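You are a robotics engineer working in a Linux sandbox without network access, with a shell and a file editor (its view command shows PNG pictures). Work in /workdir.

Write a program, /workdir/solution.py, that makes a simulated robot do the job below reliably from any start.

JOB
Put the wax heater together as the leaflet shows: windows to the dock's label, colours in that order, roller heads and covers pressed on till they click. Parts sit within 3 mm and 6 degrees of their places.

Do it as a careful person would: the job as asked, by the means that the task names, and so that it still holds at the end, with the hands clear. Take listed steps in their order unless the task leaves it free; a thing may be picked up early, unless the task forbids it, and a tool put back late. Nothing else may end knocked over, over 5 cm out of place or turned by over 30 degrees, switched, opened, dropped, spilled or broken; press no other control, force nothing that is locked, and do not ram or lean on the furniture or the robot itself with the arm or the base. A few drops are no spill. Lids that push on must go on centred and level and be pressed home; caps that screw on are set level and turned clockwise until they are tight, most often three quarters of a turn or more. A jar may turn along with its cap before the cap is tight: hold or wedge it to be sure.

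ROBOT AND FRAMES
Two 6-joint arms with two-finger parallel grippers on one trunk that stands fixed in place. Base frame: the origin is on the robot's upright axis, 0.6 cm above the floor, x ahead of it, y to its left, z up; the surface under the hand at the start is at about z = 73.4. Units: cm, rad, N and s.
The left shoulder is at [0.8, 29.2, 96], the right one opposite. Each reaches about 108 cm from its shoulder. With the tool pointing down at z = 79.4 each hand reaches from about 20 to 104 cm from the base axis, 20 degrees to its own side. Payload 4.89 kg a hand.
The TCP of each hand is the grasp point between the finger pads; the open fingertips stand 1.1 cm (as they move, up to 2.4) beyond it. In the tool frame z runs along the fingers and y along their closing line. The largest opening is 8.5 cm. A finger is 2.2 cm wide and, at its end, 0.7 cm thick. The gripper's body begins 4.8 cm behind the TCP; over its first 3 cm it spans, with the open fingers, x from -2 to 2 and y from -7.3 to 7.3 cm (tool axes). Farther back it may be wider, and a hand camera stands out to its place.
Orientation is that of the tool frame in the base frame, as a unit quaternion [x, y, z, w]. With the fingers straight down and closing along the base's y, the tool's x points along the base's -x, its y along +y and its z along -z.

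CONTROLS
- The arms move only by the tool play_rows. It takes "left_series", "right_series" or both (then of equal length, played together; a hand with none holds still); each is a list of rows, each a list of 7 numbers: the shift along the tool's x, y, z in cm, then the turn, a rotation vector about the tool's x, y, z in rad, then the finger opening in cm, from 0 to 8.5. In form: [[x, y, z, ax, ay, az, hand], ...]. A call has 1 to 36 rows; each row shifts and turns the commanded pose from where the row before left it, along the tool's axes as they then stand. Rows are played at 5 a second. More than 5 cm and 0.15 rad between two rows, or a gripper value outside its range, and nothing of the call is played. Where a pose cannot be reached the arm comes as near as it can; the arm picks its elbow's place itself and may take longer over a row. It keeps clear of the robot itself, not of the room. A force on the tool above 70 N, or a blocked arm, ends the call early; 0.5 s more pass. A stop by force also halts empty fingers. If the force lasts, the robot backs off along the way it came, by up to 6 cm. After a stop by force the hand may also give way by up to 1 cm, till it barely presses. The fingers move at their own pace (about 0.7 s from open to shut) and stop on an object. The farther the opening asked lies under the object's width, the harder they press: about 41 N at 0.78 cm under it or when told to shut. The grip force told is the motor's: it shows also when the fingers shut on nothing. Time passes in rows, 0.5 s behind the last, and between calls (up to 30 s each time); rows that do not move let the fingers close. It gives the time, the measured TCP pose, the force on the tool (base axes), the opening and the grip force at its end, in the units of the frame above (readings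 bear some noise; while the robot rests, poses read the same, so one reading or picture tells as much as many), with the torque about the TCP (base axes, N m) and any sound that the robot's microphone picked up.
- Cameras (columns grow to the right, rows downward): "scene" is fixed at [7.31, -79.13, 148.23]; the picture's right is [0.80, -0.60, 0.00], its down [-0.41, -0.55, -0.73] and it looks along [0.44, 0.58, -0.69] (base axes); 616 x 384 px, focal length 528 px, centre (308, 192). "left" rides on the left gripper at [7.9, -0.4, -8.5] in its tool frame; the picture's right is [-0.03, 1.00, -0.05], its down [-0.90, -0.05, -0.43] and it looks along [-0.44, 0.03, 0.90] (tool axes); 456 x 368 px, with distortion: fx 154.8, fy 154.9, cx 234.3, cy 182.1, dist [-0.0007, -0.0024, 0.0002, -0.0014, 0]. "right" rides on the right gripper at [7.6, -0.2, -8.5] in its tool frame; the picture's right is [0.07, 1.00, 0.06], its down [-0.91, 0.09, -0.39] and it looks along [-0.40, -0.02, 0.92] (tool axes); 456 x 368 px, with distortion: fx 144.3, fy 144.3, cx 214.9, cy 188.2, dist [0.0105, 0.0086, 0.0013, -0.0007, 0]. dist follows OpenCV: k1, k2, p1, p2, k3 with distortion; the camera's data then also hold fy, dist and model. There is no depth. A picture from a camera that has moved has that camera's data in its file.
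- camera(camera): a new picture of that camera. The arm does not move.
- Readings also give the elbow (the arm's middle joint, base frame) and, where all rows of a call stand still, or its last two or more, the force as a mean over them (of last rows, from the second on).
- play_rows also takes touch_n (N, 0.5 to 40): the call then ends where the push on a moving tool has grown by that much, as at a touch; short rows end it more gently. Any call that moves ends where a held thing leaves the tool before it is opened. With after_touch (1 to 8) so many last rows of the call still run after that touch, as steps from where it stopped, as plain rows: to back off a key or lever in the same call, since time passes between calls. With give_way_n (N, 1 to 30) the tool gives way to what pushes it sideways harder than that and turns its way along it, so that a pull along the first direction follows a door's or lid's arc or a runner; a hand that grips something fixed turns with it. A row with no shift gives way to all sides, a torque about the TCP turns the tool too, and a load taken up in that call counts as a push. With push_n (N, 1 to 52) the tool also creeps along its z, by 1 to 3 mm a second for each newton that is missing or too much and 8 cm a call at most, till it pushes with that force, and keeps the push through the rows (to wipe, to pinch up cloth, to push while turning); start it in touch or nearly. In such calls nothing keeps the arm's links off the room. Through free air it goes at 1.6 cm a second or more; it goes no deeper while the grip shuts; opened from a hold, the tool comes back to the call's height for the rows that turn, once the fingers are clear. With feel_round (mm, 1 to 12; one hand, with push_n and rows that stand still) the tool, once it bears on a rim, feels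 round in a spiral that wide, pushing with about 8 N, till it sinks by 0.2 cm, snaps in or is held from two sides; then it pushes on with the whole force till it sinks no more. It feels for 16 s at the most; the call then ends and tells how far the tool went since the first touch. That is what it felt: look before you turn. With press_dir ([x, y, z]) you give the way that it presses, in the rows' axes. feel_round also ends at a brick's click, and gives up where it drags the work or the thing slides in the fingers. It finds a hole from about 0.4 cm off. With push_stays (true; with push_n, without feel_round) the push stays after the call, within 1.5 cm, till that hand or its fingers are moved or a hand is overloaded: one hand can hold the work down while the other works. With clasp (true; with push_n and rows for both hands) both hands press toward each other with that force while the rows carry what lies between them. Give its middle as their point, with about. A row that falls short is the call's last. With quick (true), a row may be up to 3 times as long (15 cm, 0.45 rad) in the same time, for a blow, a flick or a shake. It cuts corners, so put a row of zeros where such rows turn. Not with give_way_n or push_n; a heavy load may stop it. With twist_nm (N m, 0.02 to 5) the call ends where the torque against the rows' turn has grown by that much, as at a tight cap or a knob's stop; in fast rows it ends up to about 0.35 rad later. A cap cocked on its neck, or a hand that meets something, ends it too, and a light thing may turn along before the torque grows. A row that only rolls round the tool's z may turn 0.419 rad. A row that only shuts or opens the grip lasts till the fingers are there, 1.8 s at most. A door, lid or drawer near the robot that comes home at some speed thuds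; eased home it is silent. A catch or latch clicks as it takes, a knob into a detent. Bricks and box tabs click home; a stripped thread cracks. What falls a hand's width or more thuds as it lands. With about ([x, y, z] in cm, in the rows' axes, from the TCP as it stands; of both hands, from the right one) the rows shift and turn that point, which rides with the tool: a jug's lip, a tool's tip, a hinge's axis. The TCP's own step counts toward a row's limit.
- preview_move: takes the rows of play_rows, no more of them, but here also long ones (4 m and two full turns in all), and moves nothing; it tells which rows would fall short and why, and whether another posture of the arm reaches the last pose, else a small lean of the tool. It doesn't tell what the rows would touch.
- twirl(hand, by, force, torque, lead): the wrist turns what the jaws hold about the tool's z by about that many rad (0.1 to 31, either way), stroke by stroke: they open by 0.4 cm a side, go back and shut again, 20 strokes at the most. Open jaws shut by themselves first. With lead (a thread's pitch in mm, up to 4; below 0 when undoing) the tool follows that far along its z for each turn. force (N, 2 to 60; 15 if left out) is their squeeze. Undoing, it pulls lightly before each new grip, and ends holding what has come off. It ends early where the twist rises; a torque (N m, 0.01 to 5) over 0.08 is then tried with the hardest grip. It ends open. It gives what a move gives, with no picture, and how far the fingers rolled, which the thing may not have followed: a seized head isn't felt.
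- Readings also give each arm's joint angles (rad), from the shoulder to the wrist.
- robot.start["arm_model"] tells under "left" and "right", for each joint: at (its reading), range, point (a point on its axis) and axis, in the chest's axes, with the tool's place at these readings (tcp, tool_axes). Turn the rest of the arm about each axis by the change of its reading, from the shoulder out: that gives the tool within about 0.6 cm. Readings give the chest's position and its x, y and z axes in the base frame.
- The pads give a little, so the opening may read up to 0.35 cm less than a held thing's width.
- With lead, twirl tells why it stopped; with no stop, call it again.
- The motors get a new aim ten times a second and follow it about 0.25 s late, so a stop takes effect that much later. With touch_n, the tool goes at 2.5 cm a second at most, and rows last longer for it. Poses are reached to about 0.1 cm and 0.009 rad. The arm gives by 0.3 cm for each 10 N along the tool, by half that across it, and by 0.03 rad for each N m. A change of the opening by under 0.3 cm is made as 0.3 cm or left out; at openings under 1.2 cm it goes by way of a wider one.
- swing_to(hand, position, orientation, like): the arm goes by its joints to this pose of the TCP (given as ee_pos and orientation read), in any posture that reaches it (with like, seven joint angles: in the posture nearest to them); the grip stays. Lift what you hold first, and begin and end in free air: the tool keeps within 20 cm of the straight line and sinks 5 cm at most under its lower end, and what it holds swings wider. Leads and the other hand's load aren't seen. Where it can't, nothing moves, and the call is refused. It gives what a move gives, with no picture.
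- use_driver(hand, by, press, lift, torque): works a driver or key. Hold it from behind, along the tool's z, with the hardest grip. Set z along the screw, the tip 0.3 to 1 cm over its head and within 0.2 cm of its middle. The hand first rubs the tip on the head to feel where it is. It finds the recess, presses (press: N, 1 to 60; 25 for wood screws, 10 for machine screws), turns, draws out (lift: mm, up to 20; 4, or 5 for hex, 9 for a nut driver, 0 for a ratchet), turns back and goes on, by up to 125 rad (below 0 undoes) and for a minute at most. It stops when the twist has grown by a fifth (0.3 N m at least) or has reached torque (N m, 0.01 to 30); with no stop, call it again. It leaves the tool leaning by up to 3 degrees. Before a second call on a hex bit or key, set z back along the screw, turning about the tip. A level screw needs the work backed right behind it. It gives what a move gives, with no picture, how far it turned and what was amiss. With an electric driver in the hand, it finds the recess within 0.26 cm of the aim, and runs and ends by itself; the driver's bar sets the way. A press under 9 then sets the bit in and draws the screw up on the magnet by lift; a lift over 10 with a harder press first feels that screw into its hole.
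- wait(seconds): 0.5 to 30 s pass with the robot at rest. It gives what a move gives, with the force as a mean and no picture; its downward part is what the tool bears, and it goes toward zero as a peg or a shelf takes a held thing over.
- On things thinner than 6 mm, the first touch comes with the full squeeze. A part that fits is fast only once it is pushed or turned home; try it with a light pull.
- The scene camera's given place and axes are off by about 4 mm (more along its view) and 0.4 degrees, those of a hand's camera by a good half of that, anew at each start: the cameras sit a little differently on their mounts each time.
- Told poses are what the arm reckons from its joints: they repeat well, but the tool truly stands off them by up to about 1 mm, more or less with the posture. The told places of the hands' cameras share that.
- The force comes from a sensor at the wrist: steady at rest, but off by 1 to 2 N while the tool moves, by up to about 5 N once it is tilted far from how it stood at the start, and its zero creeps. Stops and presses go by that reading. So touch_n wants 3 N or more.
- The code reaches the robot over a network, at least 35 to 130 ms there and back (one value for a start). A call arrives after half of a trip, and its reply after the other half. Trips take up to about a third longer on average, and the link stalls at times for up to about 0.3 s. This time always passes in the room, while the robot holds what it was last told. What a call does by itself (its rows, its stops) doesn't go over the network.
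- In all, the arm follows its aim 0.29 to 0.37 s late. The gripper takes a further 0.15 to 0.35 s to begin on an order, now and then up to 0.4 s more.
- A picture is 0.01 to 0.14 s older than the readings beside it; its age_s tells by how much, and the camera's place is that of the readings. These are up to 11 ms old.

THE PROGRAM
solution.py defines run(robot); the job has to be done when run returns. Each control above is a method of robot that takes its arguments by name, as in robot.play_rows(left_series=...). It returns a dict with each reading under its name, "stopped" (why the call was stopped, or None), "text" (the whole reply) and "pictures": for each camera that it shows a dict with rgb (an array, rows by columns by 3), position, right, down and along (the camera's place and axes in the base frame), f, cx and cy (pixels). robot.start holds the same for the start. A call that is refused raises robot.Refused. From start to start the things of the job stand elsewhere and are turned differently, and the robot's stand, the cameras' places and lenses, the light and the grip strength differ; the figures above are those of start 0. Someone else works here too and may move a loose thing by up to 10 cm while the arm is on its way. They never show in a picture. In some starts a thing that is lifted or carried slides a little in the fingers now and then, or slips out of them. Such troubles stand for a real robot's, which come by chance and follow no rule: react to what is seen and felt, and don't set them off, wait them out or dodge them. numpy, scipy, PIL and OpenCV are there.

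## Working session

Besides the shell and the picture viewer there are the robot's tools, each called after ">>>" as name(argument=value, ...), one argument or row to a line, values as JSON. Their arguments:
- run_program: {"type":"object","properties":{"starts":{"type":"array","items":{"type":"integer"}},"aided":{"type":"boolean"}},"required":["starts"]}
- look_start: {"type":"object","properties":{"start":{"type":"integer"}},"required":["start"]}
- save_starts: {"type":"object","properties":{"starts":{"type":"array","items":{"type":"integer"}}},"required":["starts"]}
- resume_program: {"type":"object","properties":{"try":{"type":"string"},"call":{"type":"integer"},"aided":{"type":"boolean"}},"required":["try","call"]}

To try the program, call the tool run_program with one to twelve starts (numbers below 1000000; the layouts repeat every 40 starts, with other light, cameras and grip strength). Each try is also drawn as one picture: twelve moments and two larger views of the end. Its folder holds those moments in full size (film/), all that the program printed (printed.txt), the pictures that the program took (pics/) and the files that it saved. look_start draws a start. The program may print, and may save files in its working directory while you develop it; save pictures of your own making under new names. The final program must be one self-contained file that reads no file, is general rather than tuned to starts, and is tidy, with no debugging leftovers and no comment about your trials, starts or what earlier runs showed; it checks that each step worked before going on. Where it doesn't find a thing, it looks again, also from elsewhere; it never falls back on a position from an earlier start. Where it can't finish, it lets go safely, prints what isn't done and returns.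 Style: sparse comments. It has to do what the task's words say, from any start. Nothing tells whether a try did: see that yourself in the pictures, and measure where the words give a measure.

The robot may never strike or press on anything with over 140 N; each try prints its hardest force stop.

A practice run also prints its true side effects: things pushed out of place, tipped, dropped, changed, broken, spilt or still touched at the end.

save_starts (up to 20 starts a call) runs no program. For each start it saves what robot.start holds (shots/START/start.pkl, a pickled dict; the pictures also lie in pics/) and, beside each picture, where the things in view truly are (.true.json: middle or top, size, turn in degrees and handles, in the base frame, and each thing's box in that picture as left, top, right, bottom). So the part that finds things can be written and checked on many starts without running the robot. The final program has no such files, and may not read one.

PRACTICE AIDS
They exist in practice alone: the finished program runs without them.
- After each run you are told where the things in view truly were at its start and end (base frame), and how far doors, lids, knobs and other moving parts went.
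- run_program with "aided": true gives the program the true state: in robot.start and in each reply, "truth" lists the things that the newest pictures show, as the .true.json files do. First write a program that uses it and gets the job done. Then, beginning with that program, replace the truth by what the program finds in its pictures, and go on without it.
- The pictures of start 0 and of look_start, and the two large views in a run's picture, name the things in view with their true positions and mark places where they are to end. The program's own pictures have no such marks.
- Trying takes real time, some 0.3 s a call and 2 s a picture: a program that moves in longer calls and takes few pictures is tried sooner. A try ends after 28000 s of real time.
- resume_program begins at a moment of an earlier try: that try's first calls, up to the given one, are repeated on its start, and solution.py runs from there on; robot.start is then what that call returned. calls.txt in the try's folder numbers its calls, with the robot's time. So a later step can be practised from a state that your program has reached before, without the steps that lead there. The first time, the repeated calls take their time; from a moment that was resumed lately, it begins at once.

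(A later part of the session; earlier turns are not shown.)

```bash
cd /workdir; cat src/h_job.py
```

```text
# ---------------------------------------------------------------- the job

ORDER = (1, 0, 2)
TASKS = [(kind or CARTRIDGES[slot], slot) for kind in (HEATER, None, HEAD, COVER) for slot in ORDER]
PECKS = np.array([(0, 0), (0, 0), (0.22, 0), (-0.22, 0), (0, 0.2), (0, -0.2), (0, 0), (0.22, 0.2), (-0.22, 0.2), (0.22, -0.2),
                  (-0.22, -0.2), (0.45, 0), (-0.45, 0), (0, 0), (0, 0.4), (0, -0.4), (0.7, 0), (-0.7, 0)])
GLANCES = np.array([spin(Z, roll) @ spin(X, aside) @ spin(Y, 11)
                    for aside in (0, -18, 18, -36, 36) for roll in range(0, 360, 30)])
MISHAPS = 7


def slip(kind, eye, before, after):
    """How far a held part's foot has moved, in units of what the hand's camera can tell."""
    foot = -Z * kind.size / 2
    move, sight = apply(after, foot) - apply(before, foot), unit(apply(before, foot) - eye)
    return np.hypot(norm(cross(move, sight)) / 0.22, move @ sight / (0.8 if kind is HEAD else 0.35))


def viewpoints(target, bearing, rise, distance):
    """Frames at a place beside the target, each turned like a tool whose camera sees the target from there."""
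    away = apply(spin(Z, bearing) @ spin(Y, -rise), X)
    return shift(*target + distance * away) @ turn(turn_between(Z, away)) @ spin(Y, 180) @ GLANCES


class Job:
    def __init__(self, robot):
        self.rig = Rig(robot)
        self.arms = self.rig.arms
        self.bench = self.active = None
        self.held = self.hold = None
        self.todo, self.sweeps = list(TASKS), 0

    # moving about

    def pose(self, arm):
        return self.rig.tool(arm.hand)

    def layer(self):
        """The height up to which things that have been moved unseen may stand."""
        return 11.2 if any(kind.step < 2 for kind, _ in self.todo) else 3.5

    def roomy(self, arm, tools):
        layer = self.bench.dock @ span((-52, 60), (-26, 30), (TABLE, self.layer()))
        return arm.clearance(tools, OPEN, [*self.bench.obstacles(), layer])

    def way(self, arm, start, goal, opening, part=None, hold=None):
        """An empty hand keeps high; a part is carried low, away from the table's edge and from the leaflet."""
        def risk(points):
            x, y, z = np.moveaxis(apply(inv(self.bench.dock), points), -1, 0)
            low = 10 * np.clip(self.layer() + 1.5 - z, 0, 1)
            if part is None:
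                return low
            edge = np.exp(np.minimum(0.2 * z + 1 - np.minimum(y + 24.8, x + 53) / 4, 1))
            return z / 10 + 8 * edge + np.maximum(y, 0) / 3 + low * (len(self.bench.loose()) < len(self.todo))

        return route(arm, start, goal, opening, self.bench.obstacles(part), risk, part and hold @ part.kind.box)

    def go(self, arm, goal):
        """Move one arm to a pose, with the other one parked; tells whether there was a way."""
        opening = max(self.rig.asked[arm.hand], round(self.rig.opening(arm.hand), 1))
        way = self.way(arm, self.pose(arm), goal, opening, self.held, self.hold)
        if way is None:
            return False
        if self.active not in (None, arm):
            self.park()
        self.active = arm
        self.rig.follow(arm, way)
        return True

    def park(self):
        if self.active and not self.go(self.active, self.active.park):
            raise Trouble('no free way to park an arm')
        self.active = None

    def back_off(self, distance):
        self.rig.give_way(self.active)
        tool = self.pose(self.active)
        path = slid(tool, way_out(tool), np.linspace(0, distance, 6))
        path = path[np.isfinite(self.active.stretch(path))]
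        if len(path):
            self.rig.follow(self.active, path[-1:])

    def open_wide(self, arm):
        """Open the fingers out of the camera's way, where there is room for that."""
        if arm.clearance(self.pose(arm), OPEN, self.bench.obstacles()) > 0.5:
            self.rig.asked[arm.hand] = OPEN

    def look_from(self, arm, tool):
        self.open_wide(arm)
        if not self.go(arm, tool):
            return None
        if self.rig.asked[arm.hand] != OPEN:
            self.rig.grip(arm.hand, OPEN)
        return self.rig.look(arm.hand)

    # looking

    def find_dock(self):
        views, dock = [], None
        for arm in self.arms:
            self.rig.follow(arm, [shift(z=max(112 - self.pose(arm)[2, 3], 0)) @ self.pose(arm), arm.park])
        for x, y, lean in ((60, 16, 12), (75, 10, 20), (45, 20, 0)):
            for arm in self.arms:
                self.rig.follow(arm, [shift(x, arm.sign * y, 112) @ spin(Y, 180 - lean)])
                views.append(self.rig.look(arm.hand))
                self.rig.follow(arm, [arm.park])
            dock = spot_dock(views)
            if dock is not None:
                break
        else:
            raise Trouble('the dock was not found')
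        self.measure_dock(dock, views)
        views += self.sweep([(0, -13, 23, 0, 20), (3, 0, 25, 75, 0), (-3, 0, 25, -75, 0)])
        self.measure_dock(self.bench.dock, views)
        note('dock', dock=self.bench.dock, cameras={h: vars(c) for h, c in self.rig.cameras.items()})  # DEV
        return views

    def measure_dock(self, dock, views):
        dock = calibrate(dock, views)
        learn_colours(dock, views)
        self.bench = Bench(self.arms, dock, leaflet_box(dock, views))

    def sweep(self, extra=()):
        """Pictures of the whole table, each half by the nearer hand, from a little elsewhere each time."""
        views, aside = [], (0, 3, -3)[self.sweeps % 3]
        self.sweeps += 1
        stands = [(x + aside, y + aside, 31, 0, -5) for x, y in ((41, -20), (41, 4), (24, 4), (24, -20), (7, -20), (7, 4))]
        for arm in sorted(self.arms, key=lambda arm: arm is not self.active):
            for x, y, z, yaw, lean in [*stands, *extra]:
                tools = np.array([self.bench.dock @ shift(-arm.sign * x, y - back * (1 if y > -15 else -1), z)
                                  @ spin(Z, 90 - arm.sign * yaw) @ spin(Y, 180 - lean - (0 if yaw or y < -15 else 2.5 * back))
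                                  @ shift(*-arm.eye) for back in range(0, 25, 2)])
                looks = (self.look_from(arm, tool) for tool in tools[self.roomy(arm, tools) > 1])
                views += itertools.islice(filter(None, looks), 1)
        return views

    def survey(self, views=None):
        """Find all loose parts anew, looking again from elsewhere while some are missing."""
        views = views or self.sweep()
        keep(self, 'survey', len(views))  # DEV
        if not self.bench.locate(self.todo, views):
            views += self.sweep()
            keep(self, 'survey', len(views))  # DEV
            self.bench.locate(self.todo, views)

    def look_at(self, target, bearing, near, screens):
        """A close, slanting picture of a point from one side, or None."""
        stands, options = list(itertools.product((0, 4, 9), (50, 62, 76))), []
        tools = np.vstack([viewpoints(target, bearing, rise, near + far)[:36] for far, rise in stands])
        costs = np.repeat([3 * far + 1.3 * (rise - 50) for far, rise in stands], 36) + 50 * hidden(target, place(tools), screens)
        for arm in self.arms:
            own = tools @ shift(*-arm.eye)
            total = costs + arm.length(self.pose(arm), own) + 15 * (arm is not self.active)
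            options += [(total[k], arm, own[k]) for k in np.flatnonzero((tilt(own) < 0.95) & (self.roomy(arm, own) > 2.1))]
        options.sort(key=lambda option: option[0])
        return next(filter(None, (self.look_from(arm, tool) for _, arm, tool in options[:5])), None)

    def side_ways(self, arm, screens):
        """Yields ways for the free arm to where it sees the held part across the holding hand's line of sight."""
        tool, shape = self.pose(self.active), self.held.kind.shape
        points = apply(tool @ self.hold, shape.corner)
        target, options = points.mean(0), []
        sight = unit(target - apply(tool, self.active.eye))
        for bearing, rise, distance in itertools.product(range(0, 360, 15), (10, 25, 40), (14, 18, 23, 29, 36)):
            tools = viewpoints(target, bearing, rise, distance)
            eye = place(tools[0])
            seen = 1 - hidden(eye, points, screens).mean()
            options.append((seen * norm(cross(sight, unit(target - eye))) / (distance + 15), tools @ shift(*-arm.eye)))
        for _, tools in sorted(options, key=lambda option: -option[0])[:250]:
            tools = tools[(tilt(tools) < 1.05) & np.isfinite(arm.stretch(tools))]
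            tools = tools[self.roomy(arm, tools) > 2.1] if len(tools) else tools
            if len(tools):
                yield self.way(arm, self.pose(arm), tools[arm.length(self.pose(arm), tools).argmin()], OPEN)

    def look_across(self, screens):
        """A picture of the held part by the other hand's camera, or None."""
        rig, tool = self.rig, self.pose(self.active)
        arm, = (arm for arm in self.arms if arm is not self.active)
        arm.mind(self.active, tool, tool @ self.hold @ self.held.kind.box)
        screens = [*screens, *self.active.links(tool)[0], tool @ self.active.gripper(OPEN)[-1]]
        way, passed = next(filter(None, itertools.islice(self.side_ways(arm, screens), 8)), None), [arm.park]
        arm.mind(self.active, self.active.park)
        if way is None:
            return None
        rig.asked[arm.hand] = OPEN
        try:
            for waypoint in way:
                rig.follow(arm, [waypoint])
                passed.append(waypoint)
            return rig.look(arm.hand)
        except Trouble:
            return None
        finally:
            rig.follow(arm, passed[::-1])

    def inspect(self, part):
        """Look at a part from close by to get its exact pose and which way round it lies."""
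        kind, bench, views = part.kind, self.bench, []
        level = part.pose[:3, abs(part.pose[2, :3]).argmin()]
        for first in (45, 0):
            bearings = np.degrees(np.arctan2(level[1], level[0])) + first + np.arange(0, 360, 90)
            views += filter(None, [self.look_at(place(part.pose), bearing, 15 + 0.7 * kind.size[2], bench.others(part))
                                   for bearing in bearings])
            if len(views) < 2:
                continue
            fit, margin = examine(kind, part.pose, bench.dock, views, bench.others(part))
            if fit.share < kind.sure + 0.1:
                fits = [fit, *tumbled(bench.glow(kind, views, part), place(part.pose), bench.dock, bench.others(part))]
                fit, margin = examine(kind, max(fits, key=lambda fit: fit.evidence).pose, bench.dock, views, bench.others(part))
            note('inspect', kind.name, len(views), round(fit.share, 2), round(margin, 2), before=part.pose, pose=fit.pose, others=bench.others(part))  # DEV
            if fit.share < SHOWN:
                break
            if margin > 1.2 or not first:
                part.pose = fit.pose
                return
        raise Lost(f'the {kind.name} is not where it was seen')

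    # handling

    def take(self, part, transfer):
        """Grip a part; tells whether there was a way to it and on to its goal."""
        arm, grasp, rig, bench, kind = transfer.arm, transfer.grasp, self.rig, self.bench, part.kind
        tool, hover = part.pose @ grasp.pose, shift(z=kind.depth + 2) @ transfer.goal @ grasp.pose
        if not self.way(arm, tool, hover, grasp.width, part, inv(grasp.pose)):
            return False
        up = way_out(tool)
        rise = (apply(part.box, CUBE) @ up).max() - (apply(tool @ arm.gripper(transfer.before)[0], CUBE) @ up).min() + 1.5
        rig.asked[arm.hand] = transfer.before
        if not self.go(arm, shift(*rise * up) @ tool):
            return False
        share, _ = support(kind.shape, part.pose, [rig.look(arm.hand)], [*bench.dock @ SCREENS, *bench.others(part)])
        note('hover', part.kind.name, round(share, 2), arm.hand, 'xyz'[grasp.axis], round(np.degrees(tilt(tool))), round(np.degrees(tilt(hover))), round(grasp.area, 1), pose=part.pose, others=self.bench.others(part))  # DEV
        if share < 0.12:
            raise Lost(f'the {kind.name} has been moved')
        if rig.probe(arm.hand, tool, 7) and (place(self.pose(arm)) - place(tool)) @ up > 0.25:
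            raise Lost('the fingers met something')
        if abs(rig.grip(arm.hand, 0) - grasp.width) > 0.4:
            rig.grip(arm.hand, transfer.before)
            raise Lost('the grip missed')
        self.held, self.hold = part, inv(self.pose(arm)) @ part.pose
        self.hold[:3, :3], self.hold[1, 3] = grasp.pose[:3, :3].T, 0
        return True

    def watch_hold(self, tolerance):
        """Follow the held part if it has slid in the fingers, by a second picture where there is doubt."""
        arm, kind, tool = self.active, self.held.kind, self.pose(self.active)
        screens = [*tool @ gripper_boxes(self.rig.opening(arm.hand) + 0.3), *self.bench.dock @ SCREENS,
                   *boxes_near(self.bench.others(self.held), tool, 15)]
        views = [self.rig.look(arm.hand)]
        seen, share = fit_in_hand(kind, views, self.hold, screens)
        note('carried', kind.name, self.rig.opening(arm.hand), round(share, 2), round(slip(kind, arm.eye, self.hold, seen), 1), pose=tool @ self.hold)  # DEV
        if kind is HEAD or slip(kind, arm.eye, self.hold, seen) >= tolerance:
            views += filter(None, [self.look_across(screens)])
            seen, share = fit_in_hand(kind, views, self.hold, screens)
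            note('across', kind.name, len(views), round(norm(views[-1].eye - place(tool @ seen))), round(share, 2), round(slip(kind, arm.eye, self.hold, seen), 1), pose=tool @ seen, hold=self.hold, screens=screens)  # DEV
        if share > 0.45 and slip(kind, arm.eye, self.hold, seen) > (tolerance if len(views) > 1 else 2.5):
            self.hold = seen
            note('SLID', kind.name, pose=tool @ self.hold)  # DEV

    def bring(self, goal, height):
        """Carry the held part to this height above a goal."""
        if not self.go(self.active, shift(z=height) @ goal @ inv(self.hold)):
            raise Trouble('no free way for the ' + self.held.kind.name)
        self.check_grip()

    def check_grip(self):
        if self.rig.opening(self.active.hand) < 1:
            raise Lost(f'the {self.held.kind.name} slipped out')

    def let_go(self, pose, opening):
        self.rig.grip(self.active.hand, opening)
        part, self.held = self.held, None
        part.pose = pose
        self.back_off(4.5)
        self.rig.look(self.active.hand)  # DEV
        note('released', part.kind.name, pose=part.pose)  # DEV

    def set_down(self, goal, opening, height=2.0):
        self.bring(goal, height)
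        self.rig.probe(self.active.hand, shift(z=-1) @ goal @ inv(self.hold), 4, 0.15)
        self.held.moves += 1
        self.let_go(goal, opening)

    def above(self, target):
        return (self.pose(self.active) - target)[2, 3]

    def tell(self, what, target):  # DEV
        rig, hand = self.rig, self.active.hand  # DEV
        note('  ' + what, self.bench.dock[:3, :3].T @ (place(rig.tool(hand)) - place(target)), rig.state[hand + '_ft_force'], rig.clicked, (rig.state['stopped'] or '')[:17])  # DEV
    # DEV
    def enters(self, target):
        """Lower the held part toward the tool's target, pushing harder only while it sinks; tells whether it went in."""
        kind, rig, hand = self.held.kind, self.rig, self.active.hand
        rig.probe(hand, shift(z=self.above(target)) @ target, 5, 0.2)
        self.tell('over', target)  # DEV
        rig.probe(hand, shift(z=kind.depth - 0.6) @ target, 4, 0.15)
        self.tell('mouth', target)  # DEV
        for force in kind.nudges:
            touch = min(self.above(target), kind.depth if kind in CARTRIDGES else np.inf)
            if not rig.clicked and (kind is HEAD or touch > kind.depth - 0.35):
                rig.press(hand, force, target[2, 3])
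                self.tell('light', target)  # DEV
                if self.above(target) > touch - 0.1 and not rig.clicked:
                    return False
        if kind is not HEAD and self.above(target) > 0.3:
            rig.probe(hand, target, 35 if kind in CARTRIDGES else 12, 0.3)
            self.tell('lower', target)  # DEV
            return self.above(target) < min(kind.depth - 1.1, kind.tight + 0.9)
        return True

    def push_on(self, target):
        """Push the held part on toward the tool's target; tells whether it is home."""
        kind, rig = self.held.kind, self.rig
        for force in kind.pushes:
            clicked = rig.clicked
            if self.above(target) < (0.15 if clicked else -0.5):
                break
            rig.press(self.active.hand, force, target[2, 3])
            self.tell('press', target)  # DEV
            if clicked or (not kind.clicks and self.above(target) < 0.15):
                break
        return rig.clicked if kind.clicks else abs(self.above(target)) < (0.9 if kind is HEATER else 0.25)

    def find_mouth(self, goal):
        """Peck with the held part until it goes into its seat, or has caught so that the seat lifts along."""
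        kind, rig, hand = self.held.kind, self.rig, self.active.hand
        rig.clicked = False
        for count, (across, along) in enumerate(PECKS * (0.6 if kind is HEAD else 1)):
            if count in (0, 1, 6, 13):
                self.watch_hold(0 if count else 1)
            target, weight = goal @ inv(self.hold), rig.weigh(hand)
            entered = self.enters(shift(*across * cross(Z, target[:3, 1]) + along * target[:3, 1]) @ target)
            self.check_grip()
            if entered:
                return
            height = self.above(target)
            note('PECK', kind.name, round(height, 2))  # DEV
            self.back_off(1.2 + max(kind.depth - height, 0))
            if rig.weigh(hand) > weight + (0.85 if kind in CARTRIDGES else 1.6):
                note('CAUGHT', kind.name)  # DEV
                return
            if kind is COVER and count >= 3 and height > kind.depth - 0.45:
                raise Trouble('the cover is not held with its open end down')
        raise Trouble(f'the {kind.name} does not go into its seat')

    def seat(self, goal, opening):
        part = self.held
        self.bring(goal, part.kind.depth + 2)
        self.find_mouth(goal)
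        target = goal @ inv(self.hold)
        home = self.push_on(target)
        self.check_grip()
        drift = np.clip(0.75 * place(self.pose(self.active) - target)[:2], -0.12, 0.12)
        self.let_go(shift(*drift) @ goal, opening)
        if not home:
            self.press_home(part, goal, part.kind.tight)

    def press_home(self, part, seat, height):
        """Press with the fingertips on a part that stands up to `height` above its seat."""
        rig, kind = self.rig, part.kind
        part.pose, rig.clicked = shift(z=height) @ seat, False
        arms = sorted(self.arms, key=lambda arm: arm is not self.active)
        opening, yaws = (4.6, (90, -90)) if kind is HEATER else (0, (0, 180, 90, -90))
        for lean, arm, yaw in itertools.product((0, 10, -10, 20, -20), arms, yaws):
            tool = (shift(z=kind.size[2] / 2 + abs(lean) / 70) @ seat @ spin(X, lean) @ spin(Z, yaw) @ spin(Y, 180)
                    @ shift(z=-fingertip(opening)))
            if arm.clearance(tool, opening, self.bench.obstacles(part)) > 0.1 and self.go(arm, shift(z=height + 2) @ tool):
                rig.grip(arm.hand, opening)
                rig.probe(arm.hand, shift(z=-0.6) @ tool, 5, 0.25)
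                for force in (*kind.nudges, *kind.pushes):
                    if not rig.clicked:
                        rig.press(arm.hand, force, tool[2, 3])
                left = self.pose(arm)[2, 3] - tool[2, 3]
                note('PRESSED', kind.name, round(left, 2), rig.clicked)  # DEV
                part.pose = seat
                self.back_off(3)
                if rig.clicked or abs(left) < 0.35:
                    return
                break
        raise Lost(f'the {kind.name} is not home')

    def carry(self, part, ways, put):
        """Take a part by the first of the ways that the arm can go, and put it there."""
        for transfer in itertools.islice(ways, 40):
            if self.take(part, transfer):
                put(transfer.goal, transfer.after)
                return True
        return False

    def put_aside(self):
        """Set the held part down in the open, from high enough for it to hang askew."""
        arm, part = self.active, self.held
        width, obstacles = round(self.rig.opening(arm.hand), 1), self.bench.obstacles(part)
        height = 2 + 0.6 * part.kind.size.max()
        for goal in sorted(sum(self.bench.free_poses(part), []), key=lambda goal: tilt(goal @ inv(self.hold)) > 1):
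            way = approach(arm, goal @ inv(self.hold), width, obstacles, (1.4, 0.7), height)
            if way and self.go(arm, shift(z=height) @ goal @ inv(self.hold)):
                return self.set_down(goal, way[1], height)
        return self.set_down(part.pose, width + 0.9, height)

    def get_clear(self):
        """After a mishap, take the hand back and empty it."""
        arm = self.active
        if arm is None:
            return
        self.rig.play(arm.hand, np.zeros((8, 6)))
        if self.rig.opening(arm.hand) < 1:
            self.held = None
        self.back_off(3)
        if self.held:
            self.watch_hold(0)
            self.put_aside()

    def make_room(self, part, slot):
        """Set a part down in the open, or else a neighbour that is in the way."""
        bench = self.bench
        for least in (0.25, -0.1):
            for other in [part, *bench.blockers(part, least)]:
                if other.moves < 3 and bench.can_take(other, least):
                    if other is not part:
                        self.inspect(other)
                    note('MOVE', other.kind.name, least)  # DEV
                    if self.carry(other, bench.to_free_spot(other, slot, least), self.set_down):
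                        return
        raise Lost('there is no room to take the ' + part.kind.name)

    def choose(self, tasks):
        """The part and the slot that are easiest to do now."""
        options = []
        for kind, slot in dict(reversed(tasks)).items():
            for part in self.bench.loose(kind):
                transfer = next(self.bench.to_seat(part, slot, enough=0.5), None)
                cost = transfer.cost + (transfer.arm is not self.active) if transfer else 99 - self.bench.can_take(part)
                on_dock = gaps(part.box, self.bench.dock @ DOCK_BODY @ np.diag([1, 1, 12, 1])).min() < 0
                options.append((cost - 200 * on_dock, len(options), part, slot))
        if not options:
            raise Lost('no part for this step is in sight')
        return min(options)[2:]

    def advance(self):
        """Seat one part of the step at hand, or make room for that."""
        tasks = [task for task in self.todo if task[0].step == self.todo[0][0].step]
        part, slot = self.choose(tasks)
        self.bench.letdowns.append((part.kind, place(part.pose)))
        self.inspect(part)
        for kind, other in tasks:
            seat = self.bench.sits_in(part, other) if kind is part.kind else None
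            if seat is not None:
                self.press_home(part, seat, (part.pose - seat)[2, 3])
                part.slot = other
        if part.slot is None and self.carry(part, self.bench.to_seat(part, slot), self.seat):
            part.slot = slot
        if part.slot is None:
            self.make_room(part, slot)
        else:
            self.todo.remove((part.kind, part.slot))
        self.bench.letdowns.pop()

    def clear_the_dock(self):
        """Move away the parts that could no longer be taken once the stacks stand."""
        for part in filter(self.bench.gets_shut_in, self.bench.loose()):
            self.inspect(part)
            if self.bench.gets_shut_in(part) and self.bench.can_take(part):
                note('MOVE', part.kind.name, 'early')  # DEV
                self.carry(part, self.bench.to_free_spot(part, 1, 0.25), self.set_down)

    def check_windows(self):
        """Look at the seated heaters from the label's side, and take back any that faces away."""
        bench = self.bench
        view = self.look_at(apply(bench.dock, 7 * Z), np.degrees(np.arctan2(-bench.dock[1, 1], -bench.dock[0, 1])), 22, [])
        for part in bench.parts if view else ():
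            if part.kind is HEATER and part.slot is not None:
                turned = part.pose @ spin(Z, 180)
                right, wrong = (Fit(HEATER, pose, bench.dock, [view], bench.others(part)) for pose in (part.pose, turned))
                note('window', round(right.share, 2), round(right.evidence, 1), round(wrong.share, 2), round(wrong.evidence, 1))  # DEV
                if wrong.share > HEATER.sure and wrong.evidence > 1.1 * right.evidence:
                    self.todo.insert(0, (HEATER, part.slot))
                    part.pose, part.slot = turned, None

    def work(self):
        restore(self)  # DEV
        if self.bench is None:
            self.survey(self.find_dock())
        mishaps, cleared, troubled, lost = 0, False, False, False
        for _ in range(70):
            if not self.todo or mishaps > MISHAPS:
                return
            try:
                if troubled:
                    self.get_clear()
                if lost:
                    self.survey()
                troubled, lost, before = False, False, list(self.todo)
                keep(self)  # DEV
                if not cleared and before[0][0] is HEATER:
                    self.clear_the_dock()
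                    cleared = True
                self.advance()
                if before[0][0] is HEATER and self.todo[0][0] is not HEATER:
                    self.check_windows()
                if len(self.todo) < len(before):
                    mishaps = 0
            except Trouble as trouble:
                note('TROUBLE', trouble)  # DEV
                mishaps, lost, troubled = mishaps + 1, troubled or isinstance(trouble, Lost), True

    def empty_hand(self):
        """As a last resort, put down what is still held on whatever lies under it."""
        if self.held:
            hand = self.active.hand
            self.rig.probe(hand, shift(z=-30) @ self.rig.tool(hand), 4)
            self.let_go(self.rig.tool(hand) @ self.hold, min(self.rig.opening(hand) + 1.4, OPEN))

    def leave(self):
        if self.active:
            self.open_wide(self.active)
        self.park()


def run(robot):
    job = Job(robot)
    for stage in (job.work, job.get_clear, job.empty_hand, job.leave):
        try:
            stage()
        except Trouble as trouble:
            print('Stopped:', trouble)
    if job.todo:
        print('Not done:', ', '.join(f'{kind.name} {slot + 1}' for kind, slot in job.todo))
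```

```bash
cd /workdir; cat src/f_arms.py
```

```text
# ---------------------------------------------------------------- arms

TRUNK = np.array([span((-20, 17), (-58, 58), (60, 81)), span((-15, 13), (-19.5, 19.5), (81, 150))]
                 + [box((17, 17, 26), (6, y, 92)) for y in (-42, 42)])
OPEN = 8.5


class Arm:
    """Where one arm's links are for a pose, or an array of poses, of its tool."""

    def __init__(self, hand, eye):
        self.hand, self.eye = hand, eye
        self.sign = 1 if hand == 'left' else -1
        self.base, self.offset = np.array([6, 42 * self.sign, 96.0]), -13.4 * self.sign
        self.park = shift(42, 58 * self.sign, 112) @ spin(Z, 23 * self.sign) @ spin(Y, 180)
        self.grippers, self.neighbour = {}, None

    def mind(self, other, tool, *loads):
        """Keep clear of the other arm, whose tool stands in this pose."""
        self.neighbour = grown([*tool @ other.gripper(OPEN), *other.links(tool)[0], *loads], 2)

    def gripper(self, opening):
        if opening not in self.grippers:
            camera = box((8.6, 5.6, 7.4), self.eye + (-0.8, 0, -2.1))
            self.grippers[opening] = np.array([*gripper_boxes(opening), camera])
        return self.grippers[opening]

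    def wrist(self, origin, z):
        """The wrist's centre, the normal of the arm's plane and the middle wrist axis."""
        centre = origin - 24.2 * z
        dx, dy, _ = (centre - self.base).T
        pan = np.arctan2(dy, dx) - np.arcsin(self.offset / np.maximum(np.hypot(dx, dy), 13.4))
        normal = np.array([-np.sin(pan), np.cos(pan), 0 * pan]).T
        return centre, normal, cross(z, normal)

    def stance(self, tool):
        """Place, lean and wrist roll: six numbers that the arm can change evenly."""
        x, y, z = (tool[..., :3, k] for k in range(3))
        zero = -self.wrist(place(tool), z)[2]
        roll = np.arctan2(-dot(zero, y), dot(zero, x))
        return np.concatenate([place(tool), z[..., :2] / np.sinc(tilt(tool) / np.pi)[..., None], roll[..., None]], -1)

    def tool(self, stance):
        origin, lean, roll = np.split(stance, [3, 5], -1)
        angle = norm(lean, axis=-1, keepdims=True)
        z = np.concatenate([lean * np.sinc(angle / np.pi), -np.cos(angle)], -1)
        zero = -unit(self.wrist(origin, z)[2])
        x = zero * np.cos(roll) + cross(z, zero) * np.sin(roll)
        return frames(x, cross(z, x), z, origin)

    def links(self, tool):
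        """Boxes of the wrist housings, forearm and upper arm, and the distance from shoulder to wrist.

        That distance is infinite where the arm can't take the pose.
        """
        centre, normal, axis = self.wrist(place(tool), tool[..., :3, 2])
        bend, axis = norm(axis, axis=-1), unit(axis)
        knee, aside = centre - 10 * axis, self.offset * normal
        out = knee - aside - self.base
        stretch = norm(out, axis=-1)
        along = (stretch ** 2 + 42.5 ** 2 - 39.2 ** 2)[..., None] / (2 * stretch[..., None])
        elbow = self.base + along * unit(out) + np.sqrt(abs(42.5 ** 2 - along ** 2)) * cross(unit(out), normal)
        boxes = rod(np.array([centre, knee, knee - aside, elbow + aside]),
                    np.array([knee, knee - aside, elbow, self.base + aside]), np.array([normal, axis, normal, normal]),
                    np.reshape([4.3, 5, 5, 6], (4,) + (1,) * centre.ndim))
        fine = ((bend > 0.4) & (dot(axis, tool[..., :3, 0]) < 0.98) & (stretch < 79.7)
                & (dot(out, cross(normal, Z)) > 14) & (norm((centre - self.base)[..., :2], axis=-1) > 24))
        return np.moveaxis(boxes, 0, -3), np.where(fine, stretch, np.inf)

    def stretch(self, tool):
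        return self.links(tool)[1]

    def hand_boxes(self, tool, opening, load):
        own = self.gripper(opening)
        return tool[..., None, :, :] @ [own[0] if load is None else load, *own]

    def clearance(self, tool, opening, obstacles, load=None):
        """The least room around fingers, arm and load; coarse parts count as nearer."""
        links, stretch = self.links(tool)
        hand = self.hand_boxes(tool, opening, load)
        moving = np.concatenate([hand, links[..., :3, :, :]], -3)
        margins = np.repeat([0, 0.4, 1], [7, hand.shape[-3] - 7, 3])
        room = (gaps(moving, obstacles).min(-1) - margins).min(-1)
        pairs = ((hand[..., -7:, :, :], links[..., 2:, :, :]), (moving, [*TRUNK, *self.neighbour]),
                 (links[..., 3:, :, :], self.neighbour))
        itself = np.min([gaps(*pair).min((-1, -2)) for pair in pairs], 0)
        return np.where(np.isfinite(stretch) & (itself > 1), room, -np.inf)

    def length(self, start, goal):
        return duration(self.stance(goal) - self.stance(start))


def duration(change):
    """About how many rows a change of stance takes at full speed."""
    return np.maximum(norm(change[..., :3], axis=-1) / 4.5, norm(change[..., 3:], axis=-1) / 0.14)


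def stopovers(first, last, count=260):
    """Stances strewn around and above the straight way between two stances, many of them more upright."""
    rng = np.random.default_rng(0)
    stances = first + rng.choice([0, 0, 0.25, 0.5, 0.75, 1, 1], (count, 3)).repeat([3, 2, 1], 1) * (last - first)
    stances[:, :2] += rng.normal(size=(count, 2)) * rng.choice([0, 5, 10, 16], (count, 1))
    stances[:, 2] = min(first[2], last[2]) + 2 + rng.random(count) ** 1.7 * (abs(last[2] - first[2]) + 22)
    stances[::3, 3:5] = rng.normal(0, 0.15, stances[::3, 3:5].shape)
    return stances


def passing(nodes, stance):
    """How closely, from 0 to 1, the leg between each two nodes passes a stance."""
    points = (nodes - stance) / (6, 6, 3, 0.3, 0.3, 0.8)
    inner = points @ points.T
    own = np.diag(inner)[:, None]
    length = own + own.T - 2 * inner + 1e-9
    share = np.clip((own - inner) / length, 0, 1)
    return np.exp(2 * share * (own - inner) - own - share ** 2 * length)


def route(arm, start, goal, opening, obstacles, risk, load=None):
    """Waypoints of a cheap free way that leaves and enters tight places vertically, or None.

    `risk` prices each row by where the lowest point of hand and load is.
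    """
    def column(tool):
        tools = slid(tool, Z, np.arange(0, 31, 1.25))
        room = arm.clearance(tools, opening, obstacles, load)
        free = np.logical_and.accumulate(room[1:] > min(room[0] - 0.3, 0.2))
        return arm.stance(tools[:1 + free.sum()])

    def room_at(stances):
        return arm.clearance(arm.tool(stances), opening, obstacles, load)

    def tightness(room):
        return np.where(room > 0.8, 15 * np.maximum(2 - room, 0), np.inf)

    # The measured start may lie just outside the arm's limits.
    nudges = np.random.default_rng(0).normal(size=(60, 6)) * np.linspace(0, (1, 1, 0.3, 0.04, 0.04, 0.04), 60)
    starts = arm.stance(start) + nudges
    rising, sinking = column(arm.tool(starts[np.isfinite(room_at(starts)).argmax()])), column(goal)
    first, last, ends = 0, len(rising), len(rising) + len(sinking)
    nodes = np.vstack([rising, sinking, stopovers(rising[0], sinking[0])])
    tight = tightness(room_at(nodes))
    usable = np.isfinite(tight) | (np.arange(len(nodes)) < ends)
    nodes, tight = nodes[usable], tight[usable]
    hands = arm.hand_boxes(arm.tool(nodes), opening, load)
    spots = np.c_[hands[:, 0, :2, 3], (hands[..., 2, 3] - abs(hands[..., 2, :3]).sum(2)).min(1)]
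    price = 1 + sum(weight * risk(share * spots + (1 - share) * spots[:, None])
                    for share, weight in ((0, 0.15), (0.33, 0.35), (0.67, 0.35), (1, 0.15)))
    plain = (duration(nodes - nodes[:, None]) + 2) * price
    cost = plain + np.maximum(tight, tight[:, None])
    checked = np.zeros(cost.shape, bool)
    checked[first, :last] = checked[last:ends, last] = True
    cost[checked] = plain[checked]
    for _ in range(250):
        total, before = dijkstra(cost, indices=first, return_predecessors=True)
        if np.isinf(total[last]):
            break
        path = [last]
        while path[0] != first:
            path.insert(0, before[path[0]])
        open_legs = [leg for leg in zip(path, path[1:]) if not checked[leg]]
        if not open_legs:
            return list(arm.tool(nodes[path[1:]]))
        for a, b in open_legs:
            stances = np.linspace(nodes[a], nodes[b], int(2 * duration(nodes[b] - nodes[a])) + 3)
            tolls = tightness(room_at(stances))
            cost[a, b], checked[a, b] = plain[a, b] + tolls.max(), True
            if tolls.max() > max(tight[a], tight[b]) + 3:
                cost += 0.15 * total[last] * ~checked * passing(nodes, stances[tolls == tolls.max()].mean(0))
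    return None


class Trouble(Exception):
    """A step did not work out."""


class Lost(Trouble):
    """Things may no longer be where they were seen."""


class Rig:
    """The robot's controls, in poses."""

    def __init__(self, robot):
        self.robot, self.state, self.clicked = robot, robot.start, False
        self.arms, self.cameras, self.asked = [], {}, dict.fromkeys(HANDS, OPEN)
        for hand in HANDS:
            picture = self.robot.camera(camera=hand)['pictures'][hand]
            self.cameras[hand] = Camera(picture)
            self.arms.append(Arm(hand, apply(inv(self.tool(hand)), np.array(picture['position']))))
        for arm, other in itertools.permutations(self.arms):
            arm.mind(other, other.park)

    def tool(self, hand):
        axes = Rotation.from_quat(self.state[hand + '_orientation']).as_matrix()
        return pose_of(axes, self.state[hand + '_ee_pos'])

    def opening(self, hand):
        return float(np.clip(self.state[hand + '_opening'], 0, OPEN))

    def force(self, hand):
        return np.array(self.state[hand + '_ft_force'])

    def look(self, hand):
        picture = self.robot.camera(camera=hand)['pictures'][hand]
        return View(self.cameras[hand], picture, self.tool(hand), self.opening(hand))

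    def play(self, hand, steps, **options):
        """Play rows of shifts and turns; gives why they stopped, or None."""
        rows = [[*map(float, step), float(self.asked[hand])] for step in steps]
        for first in range(0, len(rows), 36):
            try:
                self.state = self.robot.play_rows(**{hand + '_series': rows[first:first + 36]}, **options)
            except self.robot.Refused as refusal:
                raise Trouble(refusal) from None
            self.clicked |= bool(re.search('heard.*(snap|click)', self.state['text']))
            if self.state['stopped']:
                break
        return self.state['stopped']

    def grip(self, hand, opening):
        self.asked[hand] = opening
        self.play(hand, np.zeros((1, 6)))
        return self.opening(hand)

    def weigh(self, hand):
        self.play(hand, np.zeros((6, 6)))
        return -self.state.get(hand + '_mean force', self.force(hand))[2]

    def legs(self, arm, waypoints):
        """Rows for each leg of a way, easing in and out."""
        start = self.tool(arm.hand)
        for goal in waypoints:
            if arm.length(start, goal) < 0.005:
                continue
            first, last = arm.stance(start), arm.stance(goal)
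            for count in itertools.count(int(duration(last - first)) + 3):
                pace = np.minimum(np.minimum(np.arange(count), np.arange(count)[::-1]) + 0.7, 2.5)
                poses = arm.tool(first + np.outer(np.r_[0, pace].cumsum() / pace.sum(), last - first))
                steps = np.array([np.r_[place(step), turn_vector(step)] for step in inv(poses[:-1]) @ poses[1:]])
                if norm(steps[:, :3], axis=1).max() < 4.9 and norm(steps[:, 3:], axis=1).max() < 0.148:
                    break
                if count > 150:
                    raise Trouble('the wrist would have to flip over')
            yield list(steps)
            start = goal

    def follow(self, arm, waypoints):
        """Move through free air, and check that the tool arrived."""
        steps = sum(self.legs(arm, waypoints), [])
        for _ in range(3):
            stopped = self.play(arm.hand, steps + [np.zeros(6)])
            if stopped or norm(self.force(arm.hand)) > 15:
                raise Lost(stopped or 'the tool met something')
            left = arm.length(self.tool(arm.hand), waypoints[-1])
            if left < 0.2 and norm(place(self.tool(arm.hand)) - place(waypoints[-1])) < 0.25:
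                return
            if left > 2:
                break
            steps = sum(self.legs(arm, waypoints[-1:]), [])
        raise Trouble('the arm fell short')

    def give_way(self, arm):
        """Yield to whatever pushes on the tool."""
        for _ in range(8):
            if norm(self.force(arm.hand)) > 9:
                self.play(arm.hand, [np.r_[0.4 * unit(self.force(arm.hand)) @ self.tool(arm.hand)[:3, :3], 0, 0, 0]])

    def probe(self, hand, goal, force, step=0.4):
        """Move straight and slowly until the goal or a touch; tells whether it touched."""
        move = inv(self.tool(hand)) @ goal
        count = min(int(max(norm(place(move)) / step, norm(turn_vector(move)) / 0.03)) + 1, 36)
        stopped = self.play(hand, [np.r_[place(move), turn_vector(move)] / count] * count, touch_n=force)
        if stopped and 'left the tool' in stopped:
            raise Lost(stopped)
        return bool(stopped)

    def press(self, hand, force, floor):
        """Push straight down for as long as the tool keeps sinking toward the height `floor`."""
        while True:
            before = self.tool(hand)
            self.play(hand, np.zeros((5, 6)), push_n=force, press_dir=[float(v) for v in -before[2, :3]])
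            if not floor + 0.2 < self.tool(hand)[2, 3] < before[2, 3] - 0.4:
                return
```

```bash
cd /workdir; cat src/g_plan.py; cat dev/ev.sh
```

```text
# ---------------------------------------------------------------- planning

WHOLE_TABLE = ((-51, 58), (-27, 24))
SHOWN = 0.3


class Grasp:
    """The tool's pose in a part's frame: closing along one of its axes, leaning about that axis."""

    def __init__(self, kind, axis, degrees, flip, height, depth):
        closing = np.eye(3)[axis]
        z = spin(closing, degrees)[:3, :3] @ -(Y if axis == 2 else Z)
        self.axis, self.width = axis, float(kind.size[axis])
        tip = height * Z + depth * z
        axes = np.column_stack([cross(flip * closing, z), flip * closing, z])
        self.pose = pose_of(axes, tip - fingertip(self.width) * z)
        pad = tip + grid((-1, 1.1), (-3.65, 0), 0, 0.2)[..., [0, 2, 1]].reshape(-1, 3) @ axes.T
        touching = pad[(abs(pad - place(kind.body)) < np.diag(kind.body)[:3] - 0.1).all(1)]
        self.area = 0.04 * len(touching)
        self.centre = touching.sum(0) / max(len(touching), 1)
        self.cost = 3 / min(self.area + 0.01, 4.5) + 0.6 * norm(self.centre[:2]) + (0.3, 0, 1.5)[axis]


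@functools.cache
def grasps(kind):
    heights = {HEAD: (-0.2, 0.05), COVER: (0, 0.8, 1.5), HEATER: (-3.6, 0, 3.7)}.get(kind, (-4, 0, 3.8, 4.05))
    options = itertools.product(range(3), np.arange(0, 360, 7.5), (-1, 1), heights, (1.1, 0.7, 0.3, -0.1, -0.5))
    found = (Grasp(kind, *option) for option in options if kind.size[option[0]] < 7)
    bodies = [gripper_boxes(min(width, OPEN))[6:] for width in kind.size]
    return [grasp for grasp in found if grasp.area > 1.8 and gaps(grasp.pose @ bodies[grasp.axis], kind.box).min() > 0.3]


class Part:
    def __init__(self, kind, pose):
        self.kind, self.pose, self.slot, self.moves = kind, pose, None, 0

    @property
    def box(self):
        return self.pose @ (self.kind.box if self.slot is None else self.kind.body)


class Transfer:
    """How one arm takes a part from its pose to a goal, with the openings before and after."""

    def __init__(self, cost, arm, grasp, goal, before, after):
        self.cost, self.arm, self.grasp, self.goal = cost, arm, grasp, goal
        self.before, self.after = before, after


def way_out(tool):
    """The steepest way up along which the pads slide past a part."""
    return unit(Z - tool[2, 1] * tool[:3, 1])


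def approach(arm, tool, width, obstacles, slacks, rise, least=0.25):
    """Cost and opening for coming down to a grasp, or None. Table and board come first in `obstacles`."""
    if arm.clearance(tool, width, obstacles) < least + 0.03:
        return None
    path = slid(tool, way_out(tool), (0, rise, 1.5, 3.5, 6, 9, 13))
    stretch = arm.stretch(path)
    if np.isinf(stretch[1]):
        return None
    room, opening = -1, None
    for slack in slacks:
        if slack / 2 > room and arm.clearance(tool, width + slack, obstacles[:2]) > least + 0.03:
            around = arm.clearance(path[np.isfinite(stretch)], width + slack, obstacles[2:]).min()
            room, opening = max((room, opening), (min(around, slack / 2), width + slack))
    return (0.4 / max(room, 0.1) + 0.1 * max(stretch[:2].max() - 74, 0), opening) if room >= least else None


def transfers(arms, kind, pose, goals, obstacles, rise, limit=np.inf, enough=0.0, least=0.25, puts=None):
    """Yields ways to bring a part to one of the goals, cheapest first to within `enough`."""
    options = grasps(kind)
    ups = np.array([pose, *goals])[:, 2, :3].T
    down = -np.array([grasp.pose[:3, 2] for grasp in options]) @ ups
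    fine = (down > [0.42] + [0.2] * len(goals)) & (np.array([grasp.centre for grasp in options]) @ ups > -0.3)
    lean = np.arccos(np.clip(down, 0, 1))
    costs = (np.array([grasp.cost + 3 * pose[2, grasp.axis] ** 2 for grasp in options])[:, None]
             + lean[:, :1] ** 2 + lean[:, 1:] ** 3)
    pairs = np.argwhere(fine[:, :1] & fine[:, 1:] & (costs < limit))
    ready, picks, puts = [], {}, {} if puts is None else puts
    for i, j in pairs[np.argsort(costs[tuple(pairs.T)], kind='stable')]:
        grasp, goal = options[i], goals[j]
        while ready and ready[0].cost < costs[i, j] + 1.5 + enough:
            yield ready.pop(0)
        for arm in arms:
            if (arm, i) not in picks and puts.get((arm, i, j), True):
                picks[arm, i] = approach(arm, pose @ grasp.pose, grasp.width, obstacles, (2.0, 1.4, 0.9), 7, least)
            if picks.get((arm, i)) and (arm, i, j) not in puts:
                puts[arm, i, j] = approach(arm, goal @ grasp.pose, grasp.width, obstacles, (1.4, 0.7), rise)
            pick, put = picks.get((arm, i)), puts.get((arm, i, j))
            if pick and put:
                turning = norm((arm.stance(pose @ grasp.pose) - arm.stance(goal @ grasp.pose))[3:])
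                ready.append(Transfer(costs[i, j] + pick[0] + put[0] + 0.08 * turning, arm, grasp, goal, pick[1], put[1]))
                ready.sort(key=lambda transfer: transfer.cost)
    yield from ready


class Bench:
    """What is known of the things on the table."""

    def __init__(self, arms, dock, leaflet):
        self.arms, self.dock, self.parts, self.letdowns = arms, dock, [], []
        towel, far_end = span((-53, -22), (16, 40), (TABLE, 7)), span((64, 120), (-25, 60), (TABLE, 27))
        self.fixed = [*dock @ FIXTURES, leaflet, dock @ towel, dock @ far_end]

    def loose(self, kind=None):
        return [part for part in self.parts if part.slot is None and kind in (None, part.kind)]

    def obstacles(self, *parts):
        return np.array([*self.fixed, *(other.box for other in self.parts if other not in parts)])

    def others(self, *parts):
        """What, apart from the fixtures, may hide or prop up a part."""
        return [*grown(self.fixed[-3:], -0.9), *self.obstacles(*parts)[len(self.fixed):]]

    def glow(self, kind, views, part=None):
        if kind in CARTRIDGES:
            return Glow(kind, views, self.dock @ TABLE_TOP, self.fixed[-3:])
        return Glow(kind, views, self.dock @ MAT, self.obstacles(part)[2 if kind is COVER else 3:])

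    def has_room(self, fit, found):
        """Whether a part can be where this fit has it; of the stacks it can only reach into those that are open."""
        kind, steps = fit.kind, collections.Counter(part.slot for part in self.parts)
        shut = [part.box for part in self.parts if part.slot is not None and steps[part.slot] not in (1, kind.step)]
        shut.append(self.fixed[2 if all(steps[slot] for slot in range(3)) else 0])
        others = self.others() + [other.pose @ other.kind.box for other in found]
        twins = (other.kind is kind and norm(place(other.pose - fit.pose)) < 2 for other in self.parts + found)
        gap = min(footing(kind, fit.pose, self.dock, others), gaps(fit.pose @ kind.box, shut).min())
        return gap > -0.5 and not any(twins)

    def merit(self, fit, glow=None):
        """How credible a fit is; less so where one like it has come to nothing before."""
        doubts = sum(kind is fit.kind and norm(spot - place(fit.pose)) < 3.5 for kind, spot in self.letdowns)
        return fit.share - 0.15 * doubts + (0.3 * glow.at(place(fit.pose)[None])[0] if glow else 0)

    def admit(self, fits, count, glow=None):
        """Take the best of these fits for parts, as long as they leave each other room; gives their merits."""
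        found = []
        for fit in sorted(fits, key=lambda fit: -fit.evidence):
            if self.has_room(fit, found):
                found.append(fit)
        found = sorted(found, key=lambda fit: -self.merit(fit, glow))[:count]
        self.parts += [Part(fit.kind, fit.pose) for fit in found]
        for fit in found:  # DEV
            note('found', fit.kind.name, round(fit.share, 2), *[0.3, round(self.merit(fit, glow), 2)] * bool(glow), pose=fit.pose)  # DEV
        return [self.merit(fit, glow) for fit in found]

    def locate(self, tasks, views):
        """Find the parts for these tasks, first those that are plain to see; tells whether all seem found."""
        self.parts = [part for part in self.parts if part.slot is not None]
        counts, merits = collections.Counter(kind for kind, _ in tasks), []
        for kind, count in counts.items():
            fits = resting(kind, self.dock, views, self.others(), WHOLE_TABLE, count)
            self.admit([fit for fit in fits if self.merit(fit) > kind.sure], count)
        for kind, count in (counts - collections.Counter(part.kind for part in self.loose())).items():
            glow, others = self.glow(kind, views), self.others()
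            fits = list(resting(kind, self.dock, views, others, WHOLE_TABLE, count + 1))
            for spot in glow.spots(self.dock, WHOLE_TABLE, 3 + count):
                fits += tumbled(glow, spot, self.dock, others)
            for slot, height in itertools.product(range(3), np.arange(0, kind.depth, 0.8)):
                pose = shift(z=height) @ self.seats(kind, slot)[0]
                if kind.step == tasks[0][0].step and nearest_views(views, pose):
                    fits.append(Fit(kind, pose, self.dock, nearest_views(views, pose), others))
            merits += self.admit([fit for fit in fits if fit.share > 0.22], count, glow)
        return len(self.loose()) == len(tasks) and min(merits, default=1) > 0.55

    def seats(self, kind, slot):
        seat = self.dock @ shift(SLOTS[slot], 0, kind.home)
        for part in self.parts:
            if part.slot == slot and part.kind in CARTRIDGES:
                seat[:2, 3] = part.pose[:2, 3]
        return [seat] if kind is HEATER else [seat, seat @ spin(Z, 180)]

    def sits_in(self, part, slot):
        """The seat in whose mouth the part already stands the right way round, or None."""
        for seat in self.seats(part.kind, slot):
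            off = inv(seat) @ part.pose
            if norm(off[:2, 3]) < 0.5 and abs(off[2, 3]) < part.kind.depth + 0.1 and norm(turn_vector(off)) < 0.12:
                return seat
        return None

    def to_seat(self, part, slot, pose=None, **options):
        return transfers(self.arms, part.kind, part.pose if pose is None else pose, self.seats(part.kind, slot),
                         self.obstacles(part), part.kind.depth + 2, **options)

    def free_spots(self, part):
        """Level places with the most room around them, as x and y in the dock's frame."""
        spots = np.array(list(itertools.product([-42, -38, *range(-24, 19, 3), 38, 42, 46], range(-14, 7, 2))), float)
        room = gaps([box((1, 1, 20), (x, y, 9)) for x, y in spots], inv(self.dock) @ self.obstacles(part)[2:]).min(1)
        cost = (0.04 * norm((spots - (0, -12)) * (1, 2), axis=1) - 0.5 * np.minimum(room, 9)
                + 0.03 * norm(spots - place(inv(self.dock) @ part.pose)[:2], axis=1))
        chosen = []
        for k in np.argsort(cost):
            if room[k] > 4.5 and all(norm(spots[k] - other) > 9 for other in chosen):
                chosen.append(spots[k])
        return chosen[:6]

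    def free_poses(self, part):
        """Yields groups of resting poses in the open, the handiest first."""
        standing, lying, on_edge = [np.eye(4)], [spin(X, 90), spin(X, -90)], [spin(Y, 90), spin(Y, -90)]
        rests = (standing, lying, on_edge) if part.kind.size[2] > 7 else (lying, standing, on_edge)
        spots, things = self.free_spots(part), self.obstacles(part)[2:]
        for group, some in itertools.product(rests, (spots[:2], spots[2:])):
            poses = [self.dock @ shift(x, y, ground(x, y) + abs(rest[2, :3]) @ part.kind.size / 2) @ spin(Z, degrees) @ rest
                     for (x, y), rest, degrees in itertools.product(some, group, (0, 45, -45, 90, -90, 135, -135, 180))]
            yield [pose for pose in poses if gaps(pose @ part.kind.box, things).min() > 1.5
                   and norm(place(pose) - place(part.pose)) + 5 * norm(turn_vector(inv(pose) @ part.pose)) > 5]

    def to_free_spot(self, part, slot, least):
        """Yields ways to set a part down, if possible where it can well be taken to its seat."""
        groups, puts = list(self.free_poses(part)), {}
        for limit, goals in itertools.product((3.8, 6, None), groups):
            if limit:
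                goals = [goal for goal in goals if any(self.to_seat(part, slot, goal, limit=limit, enough=9, puts=puts))]
            yield from itertools.islice(transfers(self.arms, part.kind, part.pose, goals, self.obstacles(part), 6,
                                                  enough=0.5, least=least), 10)

    def can_take(self, part, least=0.25, without=()):
        obstacles = self.obstacles(part, *without)
        return any(approach(arm, part.pose @ grasp.pose, grasp.width, obstacles, (0.9,), 7, least)
                   for grasp in grasps(part.kind) for arm in self.arms
                   if tilt(part.pose @ grasp.pose) < 1.13 and part.pose[2, :3] @ grasp.centre > -0.3)

    def blockers(self, part, least):
        """The fewest loose neighbours without which the part could be taken."""
        near = sorted((other for other in self.loose() if other is not part), key=lambda other: gaps(other.box, part.box).min())
        groups = (group for count in (1, 2, 4) for group in itertools.combinations(near[:4], min(count, len(near))))
        return next((group for group in groups if self.can_take(part, least, group)), ())

    def gets_shut_in(self, part):
        """Whether the stacks on the dock will leave too little room to take this part."""
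        if gaps(part.box, self.dock @ DOCK_BODY).min() > 8:
            return False
        stacks = [self.dock @ span((x - 2.8, x + 2.8), (-1.7, 1.7), (0, part.kind.mouth + 0.6)) for x in SLOTS]
        staying = [other.box for other in self.loose() if other is not part and other.kind.step >= part.kind.step]
        ways = (approach(arm, part.pose @ grasp.pose, grasp.width, np.array([*self.fixed, *stacks, *staying]), (1.4,), 7)
                for grasp in grasps(part.kind) for arm in self.arms
                if grasp.axis < 2 and grasp.area > 2.5 and tilt(part.pose @ grasp.pose) < 0.8)
        return not any(way and way[0] < 0.9 for way in ways)
#!/bin/bash
# events of runs
for d in "$@"; do echo "== $d"; grep -E "^[0-9]+ ([A-Z]+|drop) |found [a-z ]+[0-9.]+ 0.3( |$)" runs/$d/notes.txt | grep -v HEARD | sed 's/; the commanded.*//;s/stopped in row//;s/true-est//;s/roller //;s/ cartridge//' | cut -c1-110; done
```

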